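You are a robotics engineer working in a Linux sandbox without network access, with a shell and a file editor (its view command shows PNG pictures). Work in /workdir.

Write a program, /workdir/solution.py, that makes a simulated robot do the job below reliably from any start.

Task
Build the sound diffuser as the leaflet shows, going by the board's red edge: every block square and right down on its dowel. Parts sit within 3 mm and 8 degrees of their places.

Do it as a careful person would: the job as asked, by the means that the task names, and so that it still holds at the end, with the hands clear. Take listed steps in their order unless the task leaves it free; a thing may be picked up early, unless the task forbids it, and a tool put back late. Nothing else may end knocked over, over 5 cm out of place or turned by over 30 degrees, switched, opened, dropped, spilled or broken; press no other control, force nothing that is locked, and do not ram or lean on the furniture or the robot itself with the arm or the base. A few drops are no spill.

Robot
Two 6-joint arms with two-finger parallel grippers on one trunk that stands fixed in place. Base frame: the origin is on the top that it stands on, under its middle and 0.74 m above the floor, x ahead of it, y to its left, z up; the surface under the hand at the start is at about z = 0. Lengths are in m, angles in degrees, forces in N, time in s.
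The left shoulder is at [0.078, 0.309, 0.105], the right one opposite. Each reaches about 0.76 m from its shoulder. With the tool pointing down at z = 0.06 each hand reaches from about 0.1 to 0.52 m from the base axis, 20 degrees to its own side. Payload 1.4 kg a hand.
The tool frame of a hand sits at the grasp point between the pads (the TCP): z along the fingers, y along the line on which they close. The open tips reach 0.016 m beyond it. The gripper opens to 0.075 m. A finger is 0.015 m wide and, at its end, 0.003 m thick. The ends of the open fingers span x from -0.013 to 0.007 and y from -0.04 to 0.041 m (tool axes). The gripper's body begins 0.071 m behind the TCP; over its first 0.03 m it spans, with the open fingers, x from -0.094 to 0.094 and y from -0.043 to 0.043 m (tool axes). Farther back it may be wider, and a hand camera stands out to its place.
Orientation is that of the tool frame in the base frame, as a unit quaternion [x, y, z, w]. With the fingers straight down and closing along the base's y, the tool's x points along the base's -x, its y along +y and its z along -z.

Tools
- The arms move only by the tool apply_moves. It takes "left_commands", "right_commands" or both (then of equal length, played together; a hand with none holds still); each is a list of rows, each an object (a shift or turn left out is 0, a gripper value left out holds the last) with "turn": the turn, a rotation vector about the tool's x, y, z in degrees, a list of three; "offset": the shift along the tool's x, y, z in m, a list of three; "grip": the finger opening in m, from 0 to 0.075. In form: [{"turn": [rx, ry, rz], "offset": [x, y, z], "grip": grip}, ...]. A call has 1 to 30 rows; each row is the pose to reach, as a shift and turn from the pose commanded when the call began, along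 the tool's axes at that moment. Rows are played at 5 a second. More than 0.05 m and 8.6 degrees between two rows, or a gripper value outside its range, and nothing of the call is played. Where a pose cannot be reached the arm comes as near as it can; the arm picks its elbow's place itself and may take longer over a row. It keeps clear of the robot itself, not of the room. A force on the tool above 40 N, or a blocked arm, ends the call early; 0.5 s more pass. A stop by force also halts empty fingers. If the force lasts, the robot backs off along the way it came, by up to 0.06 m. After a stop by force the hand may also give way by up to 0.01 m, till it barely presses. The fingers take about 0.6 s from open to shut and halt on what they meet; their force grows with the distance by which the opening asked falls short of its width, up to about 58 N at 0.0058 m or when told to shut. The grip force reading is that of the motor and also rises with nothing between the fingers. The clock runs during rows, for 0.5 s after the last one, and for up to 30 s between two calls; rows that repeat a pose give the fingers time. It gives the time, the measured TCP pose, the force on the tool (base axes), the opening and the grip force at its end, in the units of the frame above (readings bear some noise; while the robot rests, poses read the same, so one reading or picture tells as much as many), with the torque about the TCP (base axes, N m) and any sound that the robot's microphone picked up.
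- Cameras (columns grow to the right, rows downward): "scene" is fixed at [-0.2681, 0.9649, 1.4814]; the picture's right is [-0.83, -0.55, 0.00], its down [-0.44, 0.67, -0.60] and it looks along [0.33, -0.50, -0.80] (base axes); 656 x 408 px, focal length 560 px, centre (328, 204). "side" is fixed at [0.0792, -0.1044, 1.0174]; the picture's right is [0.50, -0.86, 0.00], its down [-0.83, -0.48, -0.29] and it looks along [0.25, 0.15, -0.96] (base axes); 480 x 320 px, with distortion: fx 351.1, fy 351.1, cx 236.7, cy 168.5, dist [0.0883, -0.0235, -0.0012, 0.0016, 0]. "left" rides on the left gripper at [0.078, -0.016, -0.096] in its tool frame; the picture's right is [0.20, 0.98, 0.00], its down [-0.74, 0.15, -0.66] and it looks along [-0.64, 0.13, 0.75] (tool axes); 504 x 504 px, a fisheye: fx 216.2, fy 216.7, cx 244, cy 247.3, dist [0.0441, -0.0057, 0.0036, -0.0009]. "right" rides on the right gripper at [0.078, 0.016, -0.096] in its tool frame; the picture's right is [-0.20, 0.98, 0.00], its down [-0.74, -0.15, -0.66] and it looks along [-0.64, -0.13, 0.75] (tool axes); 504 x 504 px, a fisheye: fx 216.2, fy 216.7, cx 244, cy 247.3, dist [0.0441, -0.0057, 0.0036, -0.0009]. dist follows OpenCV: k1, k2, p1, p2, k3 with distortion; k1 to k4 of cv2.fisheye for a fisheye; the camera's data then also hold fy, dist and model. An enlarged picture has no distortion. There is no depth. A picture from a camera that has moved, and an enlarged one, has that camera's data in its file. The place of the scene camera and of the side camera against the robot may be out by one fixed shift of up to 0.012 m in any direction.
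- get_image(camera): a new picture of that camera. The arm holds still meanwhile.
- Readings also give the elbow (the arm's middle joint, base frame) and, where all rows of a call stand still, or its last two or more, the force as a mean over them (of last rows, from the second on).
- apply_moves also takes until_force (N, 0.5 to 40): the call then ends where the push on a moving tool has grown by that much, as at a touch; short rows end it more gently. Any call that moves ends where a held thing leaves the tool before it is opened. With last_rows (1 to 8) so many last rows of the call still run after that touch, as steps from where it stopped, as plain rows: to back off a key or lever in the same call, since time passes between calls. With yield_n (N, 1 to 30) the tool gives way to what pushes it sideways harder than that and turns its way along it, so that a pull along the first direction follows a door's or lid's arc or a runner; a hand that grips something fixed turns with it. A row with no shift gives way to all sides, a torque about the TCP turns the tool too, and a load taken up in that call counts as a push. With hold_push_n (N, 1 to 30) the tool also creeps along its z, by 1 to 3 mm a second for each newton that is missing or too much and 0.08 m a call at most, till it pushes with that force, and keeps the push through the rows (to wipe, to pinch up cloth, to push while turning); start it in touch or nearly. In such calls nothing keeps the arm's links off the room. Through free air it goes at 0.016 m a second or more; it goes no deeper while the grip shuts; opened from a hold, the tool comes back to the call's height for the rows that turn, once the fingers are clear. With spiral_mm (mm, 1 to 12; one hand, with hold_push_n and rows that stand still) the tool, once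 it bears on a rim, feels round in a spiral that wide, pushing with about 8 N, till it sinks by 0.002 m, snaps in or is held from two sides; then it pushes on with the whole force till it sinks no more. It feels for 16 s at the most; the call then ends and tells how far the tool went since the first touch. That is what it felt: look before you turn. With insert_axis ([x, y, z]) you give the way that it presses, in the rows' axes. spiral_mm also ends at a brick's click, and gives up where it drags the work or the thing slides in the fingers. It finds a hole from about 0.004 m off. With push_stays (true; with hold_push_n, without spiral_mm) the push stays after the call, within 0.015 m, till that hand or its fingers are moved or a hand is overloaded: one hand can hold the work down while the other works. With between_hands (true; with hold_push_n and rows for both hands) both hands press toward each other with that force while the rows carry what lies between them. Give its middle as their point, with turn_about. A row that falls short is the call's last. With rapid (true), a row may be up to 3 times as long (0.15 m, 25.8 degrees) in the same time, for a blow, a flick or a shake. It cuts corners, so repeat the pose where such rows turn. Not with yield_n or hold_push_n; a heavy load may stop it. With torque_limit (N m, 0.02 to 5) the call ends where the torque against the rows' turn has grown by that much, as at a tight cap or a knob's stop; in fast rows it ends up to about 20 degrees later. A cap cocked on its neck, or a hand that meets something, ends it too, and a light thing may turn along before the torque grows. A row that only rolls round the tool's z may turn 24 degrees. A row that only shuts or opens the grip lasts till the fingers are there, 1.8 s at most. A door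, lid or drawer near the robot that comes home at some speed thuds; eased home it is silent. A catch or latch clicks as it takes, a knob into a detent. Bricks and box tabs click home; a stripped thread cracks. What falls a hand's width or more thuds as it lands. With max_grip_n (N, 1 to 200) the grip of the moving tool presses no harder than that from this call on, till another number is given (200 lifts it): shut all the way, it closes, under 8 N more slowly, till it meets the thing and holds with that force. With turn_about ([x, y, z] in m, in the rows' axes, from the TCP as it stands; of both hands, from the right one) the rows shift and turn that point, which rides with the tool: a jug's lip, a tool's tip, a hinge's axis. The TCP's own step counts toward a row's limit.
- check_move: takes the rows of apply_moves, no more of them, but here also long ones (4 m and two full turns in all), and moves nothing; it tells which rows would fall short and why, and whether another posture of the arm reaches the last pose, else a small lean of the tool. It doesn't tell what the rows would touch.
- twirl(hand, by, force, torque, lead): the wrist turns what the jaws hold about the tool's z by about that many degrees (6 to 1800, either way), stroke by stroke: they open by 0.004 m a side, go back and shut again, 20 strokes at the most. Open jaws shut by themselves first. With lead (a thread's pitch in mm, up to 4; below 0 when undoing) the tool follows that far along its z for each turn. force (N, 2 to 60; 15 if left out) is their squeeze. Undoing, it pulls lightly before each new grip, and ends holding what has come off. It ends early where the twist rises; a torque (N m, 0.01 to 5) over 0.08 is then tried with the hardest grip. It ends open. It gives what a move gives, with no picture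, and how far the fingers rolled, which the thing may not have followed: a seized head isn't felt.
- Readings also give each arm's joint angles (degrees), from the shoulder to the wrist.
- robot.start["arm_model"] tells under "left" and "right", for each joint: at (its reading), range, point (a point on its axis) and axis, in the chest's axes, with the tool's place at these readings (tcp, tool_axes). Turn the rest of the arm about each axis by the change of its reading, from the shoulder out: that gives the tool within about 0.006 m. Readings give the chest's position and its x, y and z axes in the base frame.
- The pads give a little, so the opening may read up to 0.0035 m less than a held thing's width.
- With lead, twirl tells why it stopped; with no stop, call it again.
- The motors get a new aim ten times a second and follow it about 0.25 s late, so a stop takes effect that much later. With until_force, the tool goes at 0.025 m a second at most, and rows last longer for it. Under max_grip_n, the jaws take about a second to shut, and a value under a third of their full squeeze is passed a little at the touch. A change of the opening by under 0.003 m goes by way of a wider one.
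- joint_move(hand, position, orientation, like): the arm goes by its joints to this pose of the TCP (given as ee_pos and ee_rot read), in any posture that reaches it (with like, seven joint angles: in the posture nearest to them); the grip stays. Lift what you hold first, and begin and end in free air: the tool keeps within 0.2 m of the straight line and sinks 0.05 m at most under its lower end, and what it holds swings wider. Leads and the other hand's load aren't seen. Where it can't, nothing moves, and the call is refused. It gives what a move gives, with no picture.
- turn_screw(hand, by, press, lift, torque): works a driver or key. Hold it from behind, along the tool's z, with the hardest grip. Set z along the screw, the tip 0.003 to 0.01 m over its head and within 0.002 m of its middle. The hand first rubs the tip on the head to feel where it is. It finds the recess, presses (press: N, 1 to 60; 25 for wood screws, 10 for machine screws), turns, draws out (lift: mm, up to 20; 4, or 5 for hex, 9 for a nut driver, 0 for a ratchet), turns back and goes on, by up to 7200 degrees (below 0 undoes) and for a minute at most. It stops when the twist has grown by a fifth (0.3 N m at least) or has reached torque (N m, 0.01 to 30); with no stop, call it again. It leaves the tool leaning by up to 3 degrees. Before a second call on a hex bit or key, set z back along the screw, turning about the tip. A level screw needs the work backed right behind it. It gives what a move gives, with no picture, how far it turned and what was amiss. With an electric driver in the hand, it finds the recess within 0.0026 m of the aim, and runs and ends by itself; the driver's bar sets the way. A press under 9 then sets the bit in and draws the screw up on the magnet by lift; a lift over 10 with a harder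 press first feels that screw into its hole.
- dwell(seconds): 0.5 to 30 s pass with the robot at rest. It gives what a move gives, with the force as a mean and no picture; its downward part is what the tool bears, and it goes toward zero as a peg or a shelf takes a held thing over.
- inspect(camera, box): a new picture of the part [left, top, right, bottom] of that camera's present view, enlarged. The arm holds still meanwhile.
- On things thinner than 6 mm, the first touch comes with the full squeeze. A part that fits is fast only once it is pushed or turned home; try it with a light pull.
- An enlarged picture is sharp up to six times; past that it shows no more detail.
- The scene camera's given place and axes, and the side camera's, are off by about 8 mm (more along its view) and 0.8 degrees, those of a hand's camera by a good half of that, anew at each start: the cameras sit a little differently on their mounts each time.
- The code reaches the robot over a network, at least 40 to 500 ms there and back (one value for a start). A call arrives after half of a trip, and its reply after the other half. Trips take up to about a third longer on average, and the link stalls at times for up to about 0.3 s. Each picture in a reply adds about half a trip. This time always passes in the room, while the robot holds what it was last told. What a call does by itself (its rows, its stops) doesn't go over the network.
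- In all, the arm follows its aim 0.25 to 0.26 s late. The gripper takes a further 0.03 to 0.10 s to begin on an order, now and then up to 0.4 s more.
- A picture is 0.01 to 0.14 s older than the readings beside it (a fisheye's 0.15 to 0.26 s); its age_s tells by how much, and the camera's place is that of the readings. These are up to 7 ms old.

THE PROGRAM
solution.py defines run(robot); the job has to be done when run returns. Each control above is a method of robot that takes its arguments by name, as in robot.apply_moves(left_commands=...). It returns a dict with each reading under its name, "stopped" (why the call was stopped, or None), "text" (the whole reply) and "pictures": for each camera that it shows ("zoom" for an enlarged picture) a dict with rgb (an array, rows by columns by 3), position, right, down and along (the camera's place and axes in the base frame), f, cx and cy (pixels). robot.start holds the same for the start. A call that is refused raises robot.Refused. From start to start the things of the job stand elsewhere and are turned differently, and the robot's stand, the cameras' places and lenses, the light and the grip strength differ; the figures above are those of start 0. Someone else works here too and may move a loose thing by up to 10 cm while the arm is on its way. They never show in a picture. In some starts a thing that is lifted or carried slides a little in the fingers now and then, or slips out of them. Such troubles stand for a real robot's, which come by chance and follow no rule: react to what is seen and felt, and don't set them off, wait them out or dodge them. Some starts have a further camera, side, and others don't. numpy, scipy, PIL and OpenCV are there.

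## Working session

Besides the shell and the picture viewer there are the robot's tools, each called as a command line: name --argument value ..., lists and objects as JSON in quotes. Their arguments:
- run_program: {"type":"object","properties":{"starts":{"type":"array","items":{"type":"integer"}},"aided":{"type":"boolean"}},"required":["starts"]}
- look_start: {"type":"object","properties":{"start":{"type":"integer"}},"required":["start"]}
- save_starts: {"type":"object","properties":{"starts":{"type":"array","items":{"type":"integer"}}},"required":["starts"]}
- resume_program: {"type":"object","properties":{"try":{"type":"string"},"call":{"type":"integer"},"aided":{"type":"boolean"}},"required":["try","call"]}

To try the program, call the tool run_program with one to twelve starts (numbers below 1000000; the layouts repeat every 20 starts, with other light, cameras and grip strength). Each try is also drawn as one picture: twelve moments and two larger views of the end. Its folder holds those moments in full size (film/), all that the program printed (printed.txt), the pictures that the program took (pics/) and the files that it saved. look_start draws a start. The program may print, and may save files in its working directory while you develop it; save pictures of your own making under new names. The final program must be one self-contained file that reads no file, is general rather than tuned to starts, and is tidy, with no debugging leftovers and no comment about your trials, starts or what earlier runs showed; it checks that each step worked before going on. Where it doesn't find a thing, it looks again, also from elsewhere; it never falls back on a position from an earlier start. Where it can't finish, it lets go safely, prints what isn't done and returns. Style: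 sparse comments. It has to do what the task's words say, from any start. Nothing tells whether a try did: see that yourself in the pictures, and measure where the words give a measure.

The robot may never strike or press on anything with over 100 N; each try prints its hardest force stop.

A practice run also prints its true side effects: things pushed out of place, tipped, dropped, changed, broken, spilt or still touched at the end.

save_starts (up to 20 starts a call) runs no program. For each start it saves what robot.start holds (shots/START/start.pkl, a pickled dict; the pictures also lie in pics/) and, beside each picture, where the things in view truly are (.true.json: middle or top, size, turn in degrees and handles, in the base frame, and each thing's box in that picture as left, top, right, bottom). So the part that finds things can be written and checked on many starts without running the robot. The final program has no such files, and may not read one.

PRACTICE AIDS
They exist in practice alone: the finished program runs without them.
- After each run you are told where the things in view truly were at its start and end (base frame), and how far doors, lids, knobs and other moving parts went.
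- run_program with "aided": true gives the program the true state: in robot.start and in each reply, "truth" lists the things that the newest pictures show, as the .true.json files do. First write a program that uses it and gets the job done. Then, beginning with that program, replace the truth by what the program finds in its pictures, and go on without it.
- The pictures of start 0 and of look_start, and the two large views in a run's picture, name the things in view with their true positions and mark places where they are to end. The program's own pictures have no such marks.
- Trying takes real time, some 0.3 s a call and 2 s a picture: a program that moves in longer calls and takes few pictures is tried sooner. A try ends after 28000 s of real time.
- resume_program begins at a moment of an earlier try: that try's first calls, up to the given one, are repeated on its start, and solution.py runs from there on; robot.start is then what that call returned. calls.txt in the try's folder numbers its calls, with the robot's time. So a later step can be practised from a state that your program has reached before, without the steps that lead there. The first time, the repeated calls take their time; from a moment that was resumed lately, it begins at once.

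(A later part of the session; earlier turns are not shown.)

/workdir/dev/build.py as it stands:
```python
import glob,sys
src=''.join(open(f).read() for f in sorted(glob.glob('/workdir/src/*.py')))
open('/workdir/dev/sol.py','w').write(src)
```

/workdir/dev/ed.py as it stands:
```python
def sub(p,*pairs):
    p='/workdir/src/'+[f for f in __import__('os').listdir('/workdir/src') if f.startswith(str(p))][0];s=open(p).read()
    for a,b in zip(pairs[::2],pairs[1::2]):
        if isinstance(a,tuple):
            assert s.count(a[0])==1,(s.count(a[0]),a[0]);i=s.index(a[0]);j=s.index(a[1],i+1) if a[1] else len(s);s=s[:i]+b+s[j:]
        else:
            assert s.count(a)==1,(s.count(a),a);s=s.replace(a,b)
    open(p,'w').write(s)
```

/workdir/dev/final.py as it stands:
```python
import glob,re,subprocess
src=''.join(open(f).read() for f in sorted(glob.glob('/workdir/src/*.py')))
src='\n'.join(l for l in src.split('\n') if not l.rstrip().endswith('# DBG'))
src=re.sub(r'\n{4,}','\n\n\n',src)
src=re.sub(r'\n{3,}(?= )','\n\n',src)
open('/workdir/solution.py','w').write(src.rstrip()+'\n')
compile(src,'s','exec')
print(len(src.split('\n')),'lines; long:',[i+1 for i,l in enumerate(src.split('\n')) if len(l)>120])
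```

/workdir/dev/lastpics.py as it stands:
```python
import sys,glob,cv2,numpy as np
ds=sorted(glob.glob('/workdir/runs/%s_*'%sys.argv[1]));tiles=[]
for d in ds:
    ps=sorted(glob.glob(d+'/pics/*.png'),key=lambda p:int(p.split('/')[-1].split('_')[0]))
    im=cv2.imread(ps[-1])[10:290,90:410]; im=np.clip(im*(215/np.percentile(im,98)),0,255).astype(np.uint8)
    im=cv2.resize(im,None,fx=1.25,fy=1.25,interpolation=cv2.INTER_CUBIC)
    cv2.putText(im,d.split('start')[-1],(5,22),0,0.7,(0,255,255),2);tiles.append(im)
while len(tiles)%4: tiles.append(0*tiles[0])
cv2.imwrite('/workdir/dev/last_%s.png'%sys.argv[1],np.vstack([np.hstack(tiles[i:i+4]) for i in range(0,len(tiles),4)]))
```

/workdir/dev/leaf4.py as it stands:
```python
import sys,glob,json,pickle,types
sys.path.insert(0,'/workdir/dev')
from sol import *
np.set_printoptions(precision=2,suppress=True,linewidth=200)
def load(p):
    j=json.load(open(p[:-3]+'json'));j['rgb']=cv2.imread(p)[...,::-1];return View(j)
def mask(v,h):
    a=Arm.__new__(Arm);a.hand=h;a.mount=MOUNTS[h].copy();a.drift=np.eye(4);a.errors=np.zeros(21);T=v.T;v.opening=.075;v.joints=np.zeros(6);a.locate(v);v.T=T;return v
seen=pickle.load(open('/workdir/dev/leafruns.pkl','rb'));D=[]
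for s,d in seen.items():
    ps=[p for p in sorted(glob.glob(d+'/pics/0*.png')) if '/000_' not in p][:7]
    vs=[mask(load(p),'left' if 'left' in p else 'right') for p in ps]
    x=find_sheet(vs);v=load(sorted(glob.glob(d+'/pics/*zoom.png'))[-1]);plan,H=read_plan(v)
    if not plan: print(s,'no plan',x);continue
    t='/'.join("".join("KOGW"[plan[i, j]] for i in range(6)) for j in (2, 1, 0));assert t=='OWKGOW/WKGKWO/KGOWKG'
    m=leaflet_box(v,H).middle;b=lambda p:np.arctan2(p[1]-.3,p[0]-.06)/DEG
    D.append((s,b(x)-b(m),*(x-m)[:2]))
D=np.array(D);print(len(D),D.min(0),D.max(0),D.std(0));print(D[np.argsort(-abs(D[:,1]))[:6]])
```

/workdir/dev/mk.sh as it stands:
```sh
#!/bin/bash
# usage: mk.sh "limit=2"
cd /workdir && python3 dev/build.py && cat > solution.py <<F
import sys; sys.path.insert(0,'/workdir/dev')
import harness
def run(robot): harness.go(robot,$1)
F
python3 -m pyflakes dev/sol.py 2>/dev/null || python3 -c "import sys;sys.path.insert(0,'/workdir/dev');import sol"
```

```bash
cd /workdir; python3 - <<'E'
import sys;sys.path.insert(0,'/workdir/dev')
from ed import sub
sub('2','(0.25, -0.7), (0.9, 0.9), 0.01, 0.12','(0.25, -0.7), (0.75, 0.9), 0.01, 0.12')
sub('4','((-4, 0.24), (-16, 0.2), (-26, 0.24), (8, 0.22), (-45, 0.24), (30, 0.24))','((-9, 0.24), (-19, 0.21), (2, 0.26), (-33, 0.24), (20, 0.24), (-50, 0.24))')
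E
python3 dev/build.py; python3 dev/leaf4.py; python3 dev/tallchk.py 032 2>&1 | tail -12; python3 dev/lastpics.py 032; dev/mk.sh "limit=1"
```

```text
4419 no plan [0.57 0.27 0.12]
110 [  1.   -13.66  -0.06  -0.12] [4418.     13.98    0.13    0.13] [1616.08    5.43    0.04    0.05]
[[ 215.     13.98   -0.05    0.13]
 [ 309.    -13.66   -0.06   -0.12]
 [ 109.    -13.14   -0.06   -0.12]
 [ 209.    -12.62   -0.05   -0.11]
 [4409.    -12.62   -0.05   -0.12]
 [ 315.     12.49   -0.05    0.12]]
410 view [0.88 0.86] tall: max 1.4 mm 1.4 deg, least support 0.91
411 view [0.95 0.95] tall: max 1.0 mm 0.5 deg, least support 0.89
412 view [0.92 0.95] tall: max 0.7 mm 1.0 deg, least support 0.88
413 view [0.91 0.94] tall: max 1.3 mm 1.2 deg, least support 0.80
414 view [0.91 0.93] tall: max 0.9 mm 1.7 deg, least support 0.82
415 view [0.92 0.92] tall: max 0.6 mm 1.2 deg, least support 0.83
416 view [0.93 0.95] tall: max 0.6 mm 0.9 deg, least support 0.74
417 view [0.95 0.98] tall: max 0.6 mm 0.8 deg, least support 0.82
418 view [0.96 0.96] tall: max 0.7 mm 0.7 deg, least support 0.96
419 view [0.43 0.33] tall: max 15.5 mm 4.9 deg, least support 0.12
```

View /workdir/dev/last_032.png

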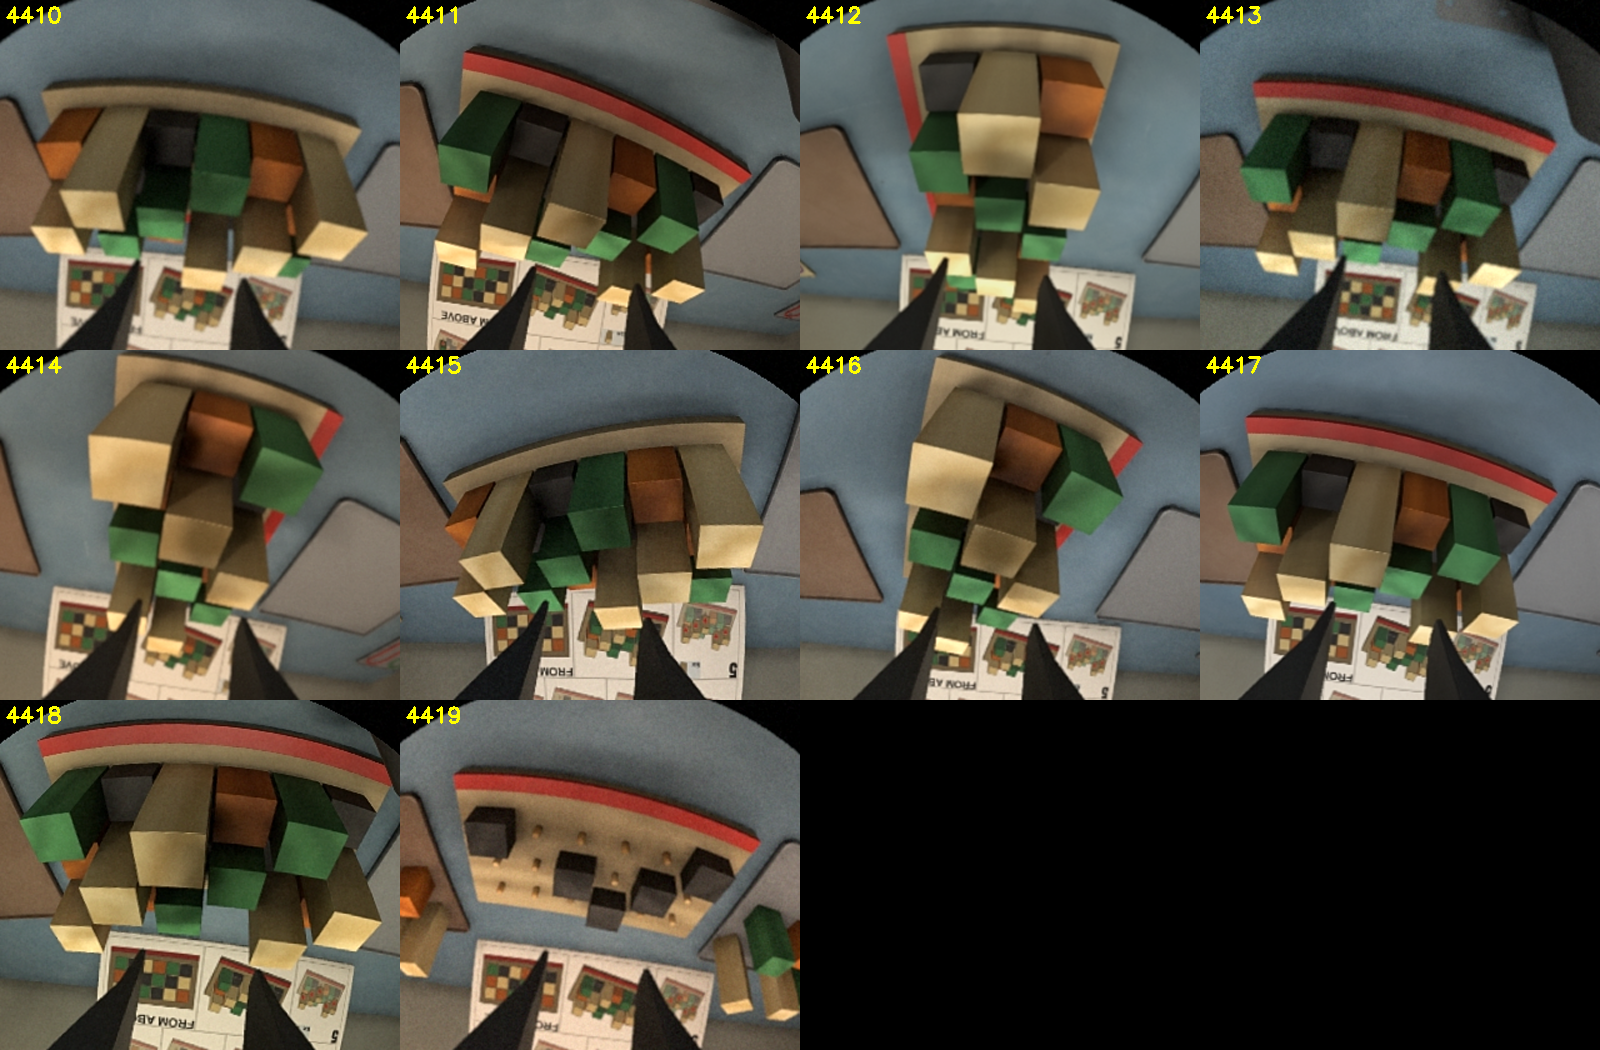

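```bash
cd /workdir; python3 - <<'E'
import sys;sys.path.insert(0,'/workdir/dev')
from ed import sub
sub('4','((-9, 0.24), (-19, 0.21), (2, 0.26), (-33, 0.24), (20, 0.24), (-50, 0.24))','((-3, 0.24), (-15, 0.21), (9, 0.26), (-28, 0.24), (24, 0.24), (-45, 0.24))')
E
dev/mk.sh "limit=1"
```

```text
(no output)
```

run_program --starts '[4419,4418,303,215,309,58,44,8]' --aided true

```text
start 4419: the program ran to its end; ended at 130 s after 68 calls; force stops 0; side effects: none; picture: runs/033_start4419/film.png
truly, at the start (base frame, m): diffuser board middle [0.324, 0.147, 0.018], turned -94.0 degrees; short diffuser block middle [0.287, 0.517, 0.019], turned -90.0 degrees; short diffuser block middle [0.295, -0.086, 0.019], turned -90.0 degrees; short diffuser block middle [0.284, 0.445, 0.019], turned -94.0 degrees; short diffuser block middle [0.298, -0.161, 0.019], turned -92.0 degrees; short diffuser block middle [0.288, 0.372, 0.019], turned -87.0 degrees; medium diffuser block middle [0.298, -0.234, 0.032], turned -89.0 degrees; medium diffuser block middle [0.357, 0.517, 0.032], turned -90.0 degrees; medium diffuser block middle [0.372, -0.085, 0.032], turned -93.0 degrees; medium diffuser block middle [0.36, 0.444, 0.032], turned -92.0 degrees; long diffuser block middle [0.366, -0.153, 0.044], turned 11.0 degrees; long diffuser block middle [0.357, 0.371, 0.044], turned -90.0 degrees; long diffuser block middle [0.37, -0.231, 0.044], turned -91.0 degrees; long diffuser block middle [0.431, 0.517, 0.044], turned -93.0 degrees; tall diffuser block middle [0.443, -0.086, 0.057], turned -87.0 degrees; tall diffuser block middle [0.431, 0.446, 0.057], turned -88.0 degrees
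truly, at the end (base frame, m): diffuser board middle [0.324, 0.147, 0.018], turned -94.0 degrees; short diffuser block middle [0.287, 0.517, 0.019], turned -90.0 degrees; short diffuser block middle [0.295, -0.086, 0.019], turned -90.0 degrees; short diffuser block middle [0.284, 0.445, 0.019], turned -94.0 degrees; short diffuser block middle [0.285, 0.088, 0.036], turned -4.0 degrees; short diffuser block middle [0.288, 0.372, 0.019], turned -87.0 degrees; medium diffuser block middle [0.298, -0.234, 0.032], turned -89.0 degrees; medium diffuser block middle [0.357, 0.517, 0.032], turned -90.0 degrees; medium diffuser block middle [0.372, -0.085, 0.032], turned -93.0 degrees; medium diffuser block middle [0.36, 0.444, 0.032], turned -92.0 degrees; long diffuser block middle [0.366, -0.153, 0.044], turned 11.0 degrees; long diffuser block middle [0.357, 0.371, 0.044], turned -90.0 degrees; long diffuser block middle [0.37, -0.231, 0.044], turned -91.0 degrees; long diffuser block middle [0.431, 0.517, 0.044], turned -93.0 degrees; tall diffuser block middle [0.443, -0.086, 0.057], turned -87.0 degrees; tall diffuser block middle [0.431, 0.446, 0.057], turned -88.0 degrees

placed 1
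calls 68 sim 129.5 real 241 cpu 34 MB 266

start 4418: the program ran to its end; ended at 140 s after 80 calls; force stops 0; side effects: none; picture: runs/033_start4418/film.png
truly, at the start (base frame, m): diffuser board middle [0.21, 0.196, 0.018], turned -90.0 degrees; short diffuser block middle [0.187, 0.567, 0.019], turned -90.0 degrees; short diffuser block middle [0.181, -0.046, 0.019], turned -89.0 degrees; short diffuser block middle [0.184, 0.495, 0.019], turned -94.0 degrees; short diffuser block middle [0.186, -0.122, 0.019], turned -90.0 degrees; short diffuser block middle [0.188, 0.422, 0.019], turned -87.0 degrees; medium diffuser block middle [0.188, -0.194, 0.032], turned -88.0 degrees; medium diffuser block middle [0.257, 0.567, 0.032], turned -90.0 degrees; medium diffuser block middle [0.257, -0.043, 0.032], turned -91.0 degrees; medium diffuser block middle [0.26, 0.494, 0.032], turned -92.0 degrees; long diffuser block middle [0.243, -0.112, 0.044], turned -101.0 degrees; long diffuser block middle [0.257, 0.421, 0.044], turned -90.0 degrees; long diffuser block middle [0.26, -0.19, 0.044], turned -89.0 degrees; long diffuser block middle [0.331, 0.567, 0.044], turned -93.0 degrees; tall diffuser block middle [0.328, -0.042, 0.057], turned -85.0 degrees; tall diffuser block middle [0.331, 0.496, 0.057], turned -88.0 degrees
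truly, at the end (base frame, m): diffuser board middle [0.21, 0.196, 0.018], turned -90.0 degrees; short diffuser block middle [0.187, 0.567, 0.019], turned -90.0 degrees; short diffuser block middle [0.181, -0.046, 0.019], turned -89.0 degrees; short diffuser block middle [0.174, 0.299, 0.036], turned 91.0 degrees; short diffuser block middle [0.186, -0.122, 0.019], turned -90.0 degrees; short diffuser block middle [0.188, 0.422, 0.019], turned -87.0 degrees; medium diffuser block middle [0.188, -0.194, 0.032], turned -88.0 degrees; medium diffuser block middle [0.257, 0.567, 0.032], turned -90.0 degrees; medium diffuser block middle [0.257, -0.043, 0.032], turned -91.0 degrees; medium diffuser block middle [0.26, 0.494, 0.032], turned -92.0 degrees; long diffuser block middle [0.243, -0.112, 0.044], turned -101.0 degrees; long diffuser block middle [0.257, 0.421, 0.044], turned -90.0 degrees; long diffuser block middle [0.26, -0.19, 0.044], turned -89.0 degrees; long diffuser block middle [0.331, 0.567, 0.044], turned -93.0 degrees; tall diffuser block middle [0.328, -0.042, 0.057], turned -85.0 degrees; tall diffuser block middle [0.331, 0.496, 0.057], turned -88.0 degrees

placed 1
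calls 80 sim 139.9 real 261 cpu 35 MB 274

start 303: the program ran to its end; ended at 157 s after 81 calls; force stops 0; side effects: none; picture: runs/033_start303/film.png
truly, at the start (base frame, m): diffuser board middle [0.359, 0.133, 0.018], turned 82.0 degrees; short diffuser block middle [0.287, 0.517, 0.019], turned -90.0 degrees; short diffuser block middle [0.283, -0.119, 0.019], turned -88.0 degrees; short diffuser block middle [0.284, 0.445, 0.019], turned -94.0 degrees; short diffuser block middle [0.289, -0.194, 0.019], turned -89.0 degrees; short diffuser block middle [0.288, 0.372, 0.019], turned -87.0 degrees; medium diffuser block middle [0.291, -0.267, 0.032], turned -87.0 degrees; medium diffuser block middle [0.357, 0.517, 0.032], turned -90.0 degrees; medium diffuser block middle [0.36, -0.115, 0.032], turned -91.0 degrees; medium diffuser block middle [0.36, 0.444, 0.032], turned -92.0 degrees; long diffuser block middle [0.354, -0.181, 0.044], turned 148.0 degrees; long diffuser block middle [0.357, 0.371, 0.044], turned -90.0 degrees; long diffuser block middle [0.364, -0.262, 0.044], turned -89.0 degrees; long diffuser block middle [0.431, 0.517, 0.044], turned -93.0 degrees; tall diffuser block middle [0.431, -0.114, 0.057], turned -85.0 degrees; tall diffuser block middle [0.431, 0.446, 0.057], turned -88.0 degrees
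truly, at the end (base frame, m): diffuser board middle [0.359, 0.133, 0.018], turned 82.0 degrees; short diffuser block middle [0.287, 0.517, 0.019], turned -90.0 degrees; short diffuser block middle [0.283, -0.119, 0.019], turned -88.0 degrees; short diffuser block middle [0.284, 0.445, 0.019], turned -94.0 degrees; short diffuser block middle [0.31, 0.119, 0.036], turned -8.0 degrees; short diffuser block middle [0.288, 0.372, 0.019], turned -87.0 degrees; medium diffuser block middle [0.291, -0.267, 0.032], turned -87.0 degrees; medium diffuser block middle [0.357, 0.517, 0.032], turned -90.0 degrees; medium diffuser block middle [0.36, -0.115, 0.032], turned -91.0 degrees; medium diffuser block middle [0.36, 0.444, 0.032], turned -92.0 degrees; long diffuser block middle [0.354, -0.181, 0.044], turned 148.0 degrees; long diffuser block middle [0.357, 0.371, 0.044], turned -90.0 degrees; long diffuser block middle [0.364, -0.262, 0.044], turned -89.0 degrees; long diffuser block middle [0.431, 0.517, 0.044], turned -93.0 degrees; tall diffuser block middle [0.431, -0.114, 0.057], turned -85.0 degrees; tall diffuser block middle [0.431, 0.446, 0.057], turned -88.0 degrees

placed 1
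calls 81 sim 156.8 real 276 cpu 39 MB 272

start 215: the program ran to its end; ended at 168 s after 76 calls; force stops 0; side effects: none; picture: runs/033_start215/film.png
truly, at the start (base frame, m): diffuser board middle [0.274, 0.094, 0.018], turned 96.0 degrees; short diffuser block middle [0.193, 0.48, 0.019], turned 36.0 degrees; short diffuser block middle [0.185, -0.127, 0.019], turned -92.0 degrees; short diffuser block middle [0.184, 0.395, 0.019], turned -94.0 degrees; short diffuser block middle [0.186, -0.203, 0.019], turned -93.0 degrees; short diffuser block middle [0.188, 0.322, 0.019], turned -87.0 degrees; medium diffuser block middle [0.184, -0.275, 0.032], turned -91.0 degrees; medium diffuser block middle [0.262, 0.478, 0.032], turned 76.0 degrees; medium diffuser block middle [0.262, -0.128, 0.032], turned -94.0 degrees; medium diffuser block middle [0.26, 0.394, 0.032], turned -92.0 degrees; long diffuser block middle [0.26, -0.204, 0.044], turned -95.0 degrees; long diffuser block middle [0.257, 0.321, 0.044], turned -90.0 degrees; long diffuser block middle [0.257, -0.275, 0.044], turned -92.0 degrees; long diffuser block middle [0.331, 0.467, 0.044], turned -93.0 degrees; tall diffuser block middle [0.333, -0.131, 0.057], turned -88.0 degrees; tall diffuser block middle [0.331, 0.396, 0.057], turned -88.0 degrees
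truly, at the end (base frame, m): diffuser board middle [0.274, 0.094, 0.018], turned 96.0 degrees; short diffuser block middle [0.193, 0.48, 0.019], turned 36.0 degrees; short diffuser block middle [0.185, -0.127, 0.019], turned -92.0 degrees; short diffuser block middle [0.184, 0.395, 0.019], turned -94.0 degrees; short diffuser block middle [0.23, 0.069, 0.036], turned 6.0 degrees; short diffuser block middle [0.188, 0.322, 0.019], turned -87.0 degrees; medium diffuser block middle [0.184, -0.275, 0.032], turned -91.0 degrees; medium diffuser block middle [0.262, 0.478, 0.032], turned 76.0 degrees; medium diffuser block middle [0.262, -0.128, 0.032], turned -94.0 degrees; medium diffuser block middle [0.26, 0.394, 0.032], turned -92.0 degrees; long diffuser block middle [0.26, -0.204, 0.044], turned -95.0 degrees; long diffuser block middle [0.257, 0.321, 0.044], turned -90.0 degrees; long diffuser block middle [0.257, -0.275, 0.044], turned -92.0 degrees; long diffuser block middle [0.331, 0.467, 0.044], turned -93.0 degrees; tall diffuser block middle [0.333, -0.131, 0.057], turned -88.0 degrees; tall diffuser block middle [0.331, 0.396, 0.057], turned -88.0 degrees

placed 1
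calls 76 sim 167.8 real 263 cpu 37 MB 273

start 309: the program ran to its end; ended at 137 s after 70 calls; force stops 0; side effects: none; picture: runs/033_start309/film.png
truly, at the start (base frame, m): diffuser board middle [0.27, 0.056, 0.018], turned -76.0 degrees; short diffuser block middle [0.237, 0.467, 0.019], turned -90.0 degrees; short diffuser block middle [0.23, -0.166, 0.019], turned -91.0 degrees; short diffuser block middle [0.234, 0.395, 0.019], turned -94.0 degrees; short diffuser block middle [0.232, -0.242, 0.019], turned -92.0 degrees; short diffuser block middle [0.238, 0.322, 0.019], turned -87.0 degrees; medium diffuser block middle [0.23, -0.314, 0.032], turned -90.0 degrees; medium diffuser block middle [0.307, 0.467, 0.032], turned -90.0 degrees; medium diffuser block middle [0.306, -0.167, 0.032], turned -94.0 degrees; medium diffuser block middle [0.31, 0.394, 0.032], turned -92.0 degrees; long diffuser block middle [0.306, -0.242, 0.044], turned -94.0 degrees; long diffuser block middle [0.307, 0.321, 0.044], turned -90.0 degrees; long diffuser block middle [0.303, -0.313, 0.044], turned -92.0 degrees; long diffuser block middle [0.381, 0.467, 0.044], turned -93.0 degrees; tall diffuser block middle [0.377, -0.169, 0.057], turned -88.0 degrees; tall diffuser block middle [0.381, 0.396, 0.057], turned -88.0 degrees
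truly, at the end (base frame, m): diffuser board middle [0.27, 0.056, 0.018], turned -76.0 degrees; short diffuser block middle [0.237, 0.467, 0.019], turned -90.0 degrees; short diffuser block middle [0.23, -0.166, 0.019], turned -91.0 degrees; short diffuser block middle [0.234, 0.395, 0.019], turned -94.0 degrees; short diffuser block middle [0.211, 0.147, 0.036], turned 14.0 degrees; short diffuser block middle [0.238, 0.322, 0.019], turned -87.0 degrees; medium diffuser block middle [0.23, -0.314, 0.032], turned -90.0 degrees; medium diffuser block middle [0.307, 0.467, 0.032], turned -90.0 degrees; medium diffuser block middle [0.306, -0.167, 0.032], turned -94.0 degrees; medium diffuser block middle [0.31, 0.394, 0.032], turned -92.0 degrees; long diffuser block middle [0.306, -0.242, 0.044], turned -94.0 degrees; long diffuser block middle [0.307, 0.321, 0.044], turned -90.0 degrees; long diffuser block middle [0.303, -0.313, 0.044], turned -92.0 degrees; long diffuser block middle [0.381, 0.467, 0.044], turned -93.0 degrees; tall diffuser block middle [0.377, -0.169, 0.057], turned -88.0 degrees; tall diffuser block middle [0.381, 0.396, 0.057], turned -88.0 degrees

placed 1
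calls 70 sim 136.6 real 240 cpu 35 MB 271

start 58: the program ran to its end; ended at 133 s after 69 calls; force stops 0; side effects: none; picture: runs/033_start58/film.png
truly, at the start (base frame, m): diffuser board middle [0.21, 0.196, 0.018], turned -90.0 degrees; short diffuser block middle [0.187, 0.567, 0.019], turned -90.0 degrees; short diffuser block middle [0.181, -0.046, 0.019], turned -89.0 degrees; short diffuser block middle [0.184, 0.495, 0.019], turned -94.0 degrees; short diffuser block middle [0.186, -0.122, 0.019], turned -90.0 degrees; short diffuser block middle [0.188, 0.422, 0.019], turned -87.0 degrees; medium diffuser block middle [0.188, -0.194, 0.032], turned -88.0 degrees; medium diffuser block middle [0.257, 0.567, 0.032], turned -90.0 degrees; medium diffuser block middle [0.257, -0.043, 0.032], turned -91.0 degrees; medium diffuser block middle [0.26, 0.494, 0.032], turned -92.0 degrees; long diffuser block middle [0.243, -0.112, 0.044], turned -101.0 degrees; long diffuser block middle [0.257, 0.421, 0.044], turned -90.0 degrees; long diffuser block middle [0.26, -0.19, 0.044], turned -89.0 degrees; long diffuser block middle [0.331, 0.567, 0.044], turned -93.0 degrees; tall diffuser block middle [0.328, -0.042, 0.057], turned -85.0 degrees; tall diffuser block middle [0.331, 0.496, 0.057], turned -88.0 degrees
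truly, at the end (base frame, m): diffuser board middle [0.21, 0.196, 0.018], turned -90.0 degrees; short diffuser block middle [0.187, 0.567, 0.019], turned -90.0 degrees; short diffuser block middle [0.181, -0.046, 0.019], turned -89.0 degrees; short diffuser block middle [0.174, 0.298, 0.036], turned 90.0 degrees; short diffuser block middle [0.186, -0.122, 0.019], turned -90.0 degrees; short diffuser block middle [0.188, 0.422, 0.019], turned -87.0 degrees; medium diffuser block middle [0.188, -0.194, 0.032], turned -88.0 degrees; medium diffuser block middle [0.257, 0.567, 0.032], turned -90.0 degrees; medium diffuser block middle [0.257, -0.043, 0.032], turned -91.0 degrees; medium diffuser block middle [0.26, 0.494, 0.032], turned -92.0 degrees; long diffuser block middle [0.243, -0.112, 0.044], turned -101.0 degrees; long diffuser block middle [0.257, 0.421, 0.044], turned -90.0 degrees; long diffuser block middle [0.26, -0.19, 0.044], turned -89.0 degrees; long diffuser block middle [0.331, 0.567, 0.044], turned -93.0 degrees; tall diffuser block middle [0.328, -0.042, 0.057], turned -85.0 degrees; tall diffuser block middle [0.331, 0.496, 0.057], turned -88.0 degrees

placed 1
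calls 69 sim 132.8 real 250 cpu 36 MB 274

start 44: the program ran to its end; ended at 136 s after 68 calls; force stops 0; side effects: none; picture: runs/033_start44/film.png
truly, at the start (base frame, m): diffuser board middle [0.236, 0.143, 0.018], turned -87.0 degrees; short diffuser block middle [0.191, 0.53, 0.019], turned -10.0 degrees; short diffuser block middle [0.184, -0.071, 0.019], turned -91.0 degrees; short diffuser block middle [0.184, 0.445, 0.019], turned -94.0 degrees; short diffuser block middle [0.187, -0.147, 0.019], turned -92.0 degrees; short diffuser block middle [0.188, 0.372, 0.019], turned -87.0 degrees; medium diffuser block middle [0.186, -0.219, 0.032], turned -90.0 degrees; medium diffuser block middle [0.257, 0.517, 0.032], turned -90.0 degrees; medium diffuser block middle [0.261, -0.071, 0.032], turned -93.0 degrees; medium diffuser block middle [0.26, 0.444, 0.032], turned -92.0 degrees; long diffuser block middle [0.26, -0.147, 0.044], turned -94.0 degrees; long diffuser block middle [0.257, 0.371, 0.044], turned -90.0 degrees; long diffuser block middle [0.257, -0.209, 0.044], turned 38.0 degrees; long diffuser block middle [0.331, 0.517, 0.044], turned -93.0 degrees; tall diffuser block middle [0.332, -0.073, 0.057], turned -88.0 degrees; tall diffuser block middle [0.331, 0.446, 0.057], turned -88.0 degrees
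truly, at the end (base frame, m): diffuser board middle [0.236, 0.143, 0.018], turned -87.0 degrees; short diffuser block middle [0.191, 0.53, 0.019], turned -10.0 degrees; short diffuser block middle [0.184, -0.071, 0.019], turned -91.0 degrees; short diffuser block middle [0.184, 0.445, 0.019], turned -94.0 degrees; short diffuser block middle [0.203, 0.08, 0.036], turned 2.0 degrees; short diffuser block middle [0.188, 0.372, 0.019], turned -87.0 degrees; medium diffuser block middle [0.186, -0.219, 0.032], turned -90.0 degrees; medium diffuser block middle [0.257, 0.517, 0.032], turned -90.0 degrees; medium diffuser block middle [0.261, -0.071, 0.032], turned -93.0 degrees; medium diffuser block middle [0.26, 0.444, 0.032], turned -92.0 degrees; long diffuser block middle [0.26, -0.147, 0.044], turned -94.0 degrees; long diffuser block middle [0.257, 0.371, 0.044], turned -90.0 degrees; long diffuser block middle [0.257, -0.209, 0.044], turned 38.0 degrees; long diffuser block middle [0.331, 0.517, 0.044], turned -93.0 degrees; tall diffuser block middle [0.332, -0.073, 0.057], turned -88.0 degrees; tall diffuser block middle [0.331, 0.446, 0.057], turned -88.0 degrees

placed 1
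calls 68 sim 136.2 real 243 cpu 35 MB 274

start 8: the program ran to its end; ended at 157 s after 75 calls; force stops 0; side effects: none; picture: runs/033_start8/film.png
truly, at the start (base frame, m): diffuser board middle [0.27, 0.303, 0.018], turned -88.0 degrees; short diffuser block middle [0.237, 0.667, 0.019], turned -90.0 degrees; short diffuser block middle [0.235, 0.082, 0.019], turned -96.0 degrees; short diffuser block middle [0.234, 0.595, 0.019], turned -94.0 degrees; short diffuser block middle [0.232, 0.006, 0.019], turned -97.0 degrees; short diffuser block middle [0.238, 0.522, 0.019], turned -87.0 degrees; medium diffuser block middle [0.225, -0.066, 0.032], turned -95.0 degrees; medium diffuser block middle [0.321, 0.677, 0.032], turned -88.0 degrees; medium diffuser block middle [0.311, 0.076, 0.032], turned -98.0 degrees; medium diffuser block middle [0.31, 0.594, 0.032], turned -92.0 degrees; long diffuser block middle [0.305, 0.0, 0.044], turned -98.0 degrees; long diffuser block middle [0.307, 0.521, 0.044], turned -90.0 degrees; long diffuser block middle [0.297, -0.07, 0.044], turned -96.0 degrees; long diffuser block middle [0.381, 0.667, 0.044], turned -93.0 degrees; tall diffuser block middle [0.382, 0.068, 0.057], turned -92.0 degrees; tall diffuser block middle [0.381, 0.596, 0.057], turned -88.0 degrees
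truly, at the end (base frame, m): diffuser board middle [0.27, 0.303, 0.018], turned -88.0 degrees; short diffuser block middle [0.237, 0.667, 0.019], turned -90.0 degrees; short diffuser block middle [0.235, 0.082, 0.019], turned -96.0 degrees; short diffuser block middle [0.234, 0.595, 0.019], turned -94.0 degrees; short diffuser block middle [0.316, 0.326, 0.036], turned -87.0 degrees; short diffuser block middle [0.238, 0.522, 0.019], turned -87.0 degrees; medium diffuser block middle [0.225, -0.066, 0.032], turned -95.0 degrees; medium diffuser block middle [0.321, 0.677, 0.032], turned -88.0 degrees; medium diffuser block middle [0.311, 0.076, 0.032], turned -98.0 degrees; medium diffuser block middle [0.31, 0.594, 0.032], turned -92.0 degrees; long diffuser block middle [0.305, 0.0, 0.044], turned -98.0 degrees; long diffuser block middle [0.307, 0.521, 0.044], turned -90.0 degrees; long diffuser block middle [0.297, -0.07, 0.044], turned -96.0 degrees; long diffuser block middle [0.381, 0.667, 0.044], turned -93.0 degrees; tall diffuser block middle [0.382, 0.068, 0.057], turned -92.0 degrees; tall diffuser block middle [0.381, 0.596, 0.057], turned -88.0 degrees

placed 1
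calls 75 sim 157.2 real 264 cpu 35 MB 274
```

```bash
cd /workdir; python3 dev/final.py; for d in runs/033_*; do echo $d $(grep -hE "plan|stock|TROUBLE|CRASH" $d/dbg.txt | tr -d "'" | tr '\n' ' '); done
```

```text
1948 lines; long: []
runs/033_start215 plan [OWKGOW, WKGKWO, KGOWKG] plan [OWKGOW, WKGKWO, KGOWKG] stock 17 [0] 0 stock 18 [] 2
runs/033_start303 plan [OWKGOW, WKGKWO, KGOWKG] plan [OWKGOW, WKGKWO, KGOWKG] stock 16 [2, 3] 5 stock 17 [2] 2 stock 18 [] 0
runs/033_start309 plan [OWKGOW, WKGKWO, KGOWKG] plan None plan None plan [OWKGOW, WKGKWO, KGOWKG] stock 18 [] 3
runs/033_start44 plan [OWKGOW, WKGKWO, KGOWKG] plan [OWKGOW, WKGKWO, KGOWKG] stock 18 [] 5
runs/033_start4418 plan [OWKGOW, WKGKWO, KGOWKG] plan [OWKGOW, WKGKWO, KGOWKG] stock 18 [] 5
runs/033_start4419 plan [OWKGOW, WKGKWO, KGOWKG] plan [OWKGOW, WKGKWO, KGOWKG] stock 18 [] 1
runs/033_start58 plan [OWKGOW, WKGKWO, KGOWKG] plan [OWKGOW, WKGKWO, KGOWKG] stock 18 [] 6
runs/033_start8 plan [OWKGOW, WKGKWO, KGOWKG] plan [OWKGOW, WKGKWO, KGOWKG] stock 16 [2, 3] 6 stock 18 [] 0
```

```bash
cd /workdir; python3 - <<'E'
import glob,re,numpy as np
S=[];A=[]
for f in sorted(glob.glob('runs/0[123]*/dbg.txt')):
    if int(f[5:8])<16: continue
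    L=open(f).read().split('\n')
    for i,l in enumerate(L):
        m=re.match(r'    board ([\d.]+)/(\d+)',l)
        if m: S.append((float(m[1]),int(m[2])))
        if 'board again' in l: A.append((f[5:-8],L[i-1].strip(),l.strip()))
S=np.array(S);print(len(S),np.percentile(S,[0,.1,1,5,50],axis=0));print(len(A))
for a in A[-25:]:print(*a)
E
grep -h TROUBLE runs/02[0-9]*/dbg.txt runs/03*/dbg.txt | sed 's/call.*//' | sort | uniq -c; ls -d runs/02[0-9]*/dbg.txt runs/03*/dbg.txt | wc -l
```

```text
3781 [[7.000e-02 9.500e+01]
 [1.012e-01 9.956e+01]
 [8.700e-01 1.228e+02]
 [9.200e-01 1.440e+02]
 [9.700e-01 3.460e+02]]
21
019_start62 board 0.07/127 [-0.4  1.1  0.6  0.   0.1 -0.5] board again 1.00/126 [ 19.6 -34.8   0.4  -0.2   0.   -1.4]
019_start66 board 0.15/366 [ 0.7 -1.4  1.5  0.2  0.3 -0.5] board again 0.95/395 [  9.3 -30.3  -0.1   0.1   0.2  -5. ]
019_start66 board 0.42/498 [-0.5  3.2 -0.1  0.2 -0.2  3.3] board again 0.96/495 [-12.7   2.4  -0.1   0.2   0.1   3.6]
019_start67 board 0.25/210 [ 0.8 -4.9 -1.4 -0.4 -0.3  1.1] board again 1.00/211 [-35.2 -12.8   0.2  -0.    0.    5. ]
019_start67 board 0.17/423 [-1.  -0.4 -1.2 -0.   0.2 -0.1] board again 0.97/428 [35.4 13.9  0.5  0.2  0.2 -2.9]
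019_start67 board 0.35/372 [-2.6 -4.8  2.5 -0.2  0.3  0.2] board again 0.98/374 [-6.2 -9.   0.4  0.4 -0.1 -4.3]
020_start60 board 0.31/293 [ 4.5 -0.8 -2.  -0.2 -0.3  0.3] board again 0.92/288 [  0.8  -3.8 -13.1  -0.5  -1.1   0.4]
020_start60 board 0.58/258 [ 0.3 -2.5 -4.  -0.5 -0.8  0.4] board again 0.84/278 [ 0.6 -2.6 -4.1 -0.1 -0.5  0.1]
020_start60 board 0.11/415 [-1.4 -2.4  0.8 -0.1  0.   1.1] board again 0.94/401 [11.3 28.3 -0.1  0.1 -0.  -2.9]
020_start63 board 0.40/386 [-2.4  2.4  0.9  0.2 -0.1  3.1] board again 0.97/376 [-21.5   1.6   0.4  -0.   -0.1   3.5]
020_start63 board 0.14/319 [ 1.   2.3  0.6  0.1 -0.1 -1.4] board again 0.93/302 [-26.2  15.5   0.7   0.   -0.1   6.5]
020_start63 board 0.33/374 [-3.8 -0.4  0.4  0.1  0.  -3.6] board again 0.95/398 [-22.7   0.8   0.3   0.1   0.   -3.7]
020_start65 board 0.30/369 [ 1.5  0.6  3.2  0.2  0.5 -0.1] board again 0.99/350 [ 0.2 16.   0.3  0.2  0.   4.8]
020_start65 board 0.07/365 [-3.7 -0.1  0.7 -0.   0.4 -0.6] board again 0.97/263 [ 36.7 -47.8  -0.5   0.4   0.2  -0.3]
020_start65 board 0.07/390 [ 0.   2.1 -0.9 -0.  -0.  -0.7] board again 0.83/354 [-38.2  47.5   1.1  -0.1  -0.3  -0. ]
020_start65 board 0.75/295 [0.6 2.8 1.6 0.3 0.1 0. ] board again 0.75/295 [0.6 2.8 1.6 0.3 0.1 0. ]
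020_start65 board 0.67/379 [-0.9 -2.6  0.3 -0.3 -0.   0.3] board again 0.68/385 [-0.9 -2.5  0.2 -0.3 -0.2  0.1]
020_start65 board 0.75/571 [ 1.2 -0.3 -0.5  0.2 -0.  -0.1] board again 0.75/571 [ 1.2 -0.3 -0.5  0.2 -0.  -0.1]
020_start65 board 0.07/433 [-1.8  5.  -3.8 -0.  -0.3  0.1] board again 0.89/447 [ 24.1 -11.9   2.    0.2   0.2   0.8]
020_start75 board 0.28/253 [-0.6 -0.1  0.1 -0.   0.1 -0.2] board again 0.99/214 [30.1  8.2 -0.   0.1  0.1 -5.2]
020_start75 board 0.12/255 [ 0.8 -1.7  1.6 -0.2 -0.3 -1.4] board again 0.94/311 [ 13.6 -45.6   0.2   0.2  -0.2   1.3]
      6   TROUBLE Trouble('a block beside it has been moved') 
      1   TROUBLE Trouble('a block does not sit right') 
      9   TROUBLE Trouble('a block is not where it was') 
      2   TROUBLE Trouble('a block is the other way round') 
      7   TROUBLE Trouble('no long block can be reached') 
     25   TROUBLE Trouble('the arm was stopped on its way') 
      1   TROUBLE Trouble('the block cannot be set on as it is held') 
      1   TROUBLE Trouble('the block is not seen in the fingers') 
      3   TROUBLE Trouble('the block would not go on its dowel') 
      1   TROUBLE Trouble('the grip missed') 
      1   TROUBLE Trouble('there is no clear way') 
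48
```

```bash
cd /workdir; cp solution.py dev/solution_v4.py; diff dev/solution_v3.py solution.py | head -110; grep -c DBG solution.py; df -h /workdir | tail -1
```

```text
708,709c708
< def sheet_boxes(view):
<     """Picture boxes round the large patches of white paper, largest first."""
---
> def paper(view):
713,715c712,726
<     white = cv2.morphologyEx(white.astype(np.uint8), cv2.MORPH_CLOSE, np.ones((5, 5)))
<     stats = cv2.connectedComponentsWithStats(white)[2][1:]
<     return [(x, y, x + w, y + h) for x, y, w, h, area in stats[np.argsort(-stats[:, 4])[:2]] if area > 1500]
---
>     return cv2.morphologyEx(as_bytes(white), cv2.MORPH_CLOSE, np.ones((5, 5)))
> 
> 
> def find_sheet(views):
>     """The place where most of the views show white paper."""
>     plane = grid((0.25, -0.7), (0.75, 0.9), 0.01, 0.12)
>     votes = sum(sample((paper(view) / 255 - 0.2) * view.free, view.project(plane)) for view in views)
>     return plane.reshape(-1, 3)[cv2.GaussianBlur(votes, (0, 0), 6).argmax()]
> 
> 
> def sheet_boxes(view):
>     """Picture boxes round the large patches of white paper, largest first."""
>     stats = cv2.connectedComponentsWithStats(paper(view))[2][1:]
>     return [np.clip((x - 8, y - 8, x + w + 8, y + h + 8), 0, view.size.min() - 1)
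>             for x, y, w, h, area in stats[np.argsort(-stats[:, 4])[:2]] if area > 1500]
739c750
<     """Homography from (column, row) of a six by three lattice of tiles to the picture."""
---
>     """Homography from (column, row) of a six by three lattice of tiles to the picture, if every tile is there."""
755c766
<     if len(index) < 15 or sorted(index.max(0)) != [2, 5]:
---
>     if len(np.unique(index, axis=0)) != len(CELLS) or sorted(index.max(0)) != [2, 5]:
779,783c790,793
<             brightest = max(colour[0] for colour in colours.values())
<             plan = {}
<             for cell, (r, g, _) in colours.items():
<                 plan[cell] = (LONG if g > 1.2 * r else MEDIUM if r > 1.42 * g
<                               else TALL if r > 0.6 * brightest else SHORT)
---
>             lightest, plan = max(colours.values(), key=sum), {}
>             for cell, colour in colours.items():
>                 r, g, _ = colour / lightest
>                 plan[cell] = LONG if g > 1.4 * r else MEDIUM if r > 1.24 * g else TALL if r > 0.55 else SHORT
1199c1209
<         page, H = self.read_leaflet(views)
---
>         self.plan, page, H = self.read_leaflet(views)
1212,1223c1222,1231
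<         for arm in self.arms:
<             spots = [((r - l) * (b - t), view.eye + 0.4 * view.rays(((l + r) / 2, (t + b) / 2)))
<                      for view in views if view.arm is arm for l, t, r, b in sheet_boxes(view)]
<             bearing = arm.bearing(max((spot for spot in spots if spot[1][0] > 0.35), key=lambda spot: spot[0],
<                                       default=(0, np.array([0.5, 0, 0])))[1])
<             for turn, radius in ((0, 0.24), (-12, 0.2), (12, 0.26), (-30, 0.24), (30, 0.24)):
<                 T = arm.outward(np.clip(bearing + turn * DEG, -1, 1), radius, 0.25, 50 * DEG)
<                 for l, t, r, b in sheet_boxes(self.view_from(arm, T)):
<                     page = arm.zoom((max(l - 8, 0), max(t - 8, 0), min(r + 8, 503), min(b + 8, 503)))
<                     self.plan, H = read_plan(page)
<                     if self.plan:
<                         return page, H
---
>         """Reads the plan from one place after another till two readings agree."""
>         sheet, plans = find_sheet(views), []
>         places = ((-3, 0.24), (-15, 0.21), (9, 0.26), (-28, 0.24), (24, 0.24), (-45, 0.24))
>         for arm, (turn, radius) in itertools.product(self.arms, places):
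>             T = arm.outward(np.clip(arm.bearing(sheet) + turn * DEG, -1, 1), radius, 0.25, 50 * DEG)
>             for page in map(arm.zoom, sheet_boxes(self.view_from(arm, T))):
>                 plan, H = read_plan(page)
>                 if plan and plan in plans:
>                     return plan, page, H
>                 plans.append(plan)
0
/dev/vda        252G   22G   60G  27% /
```

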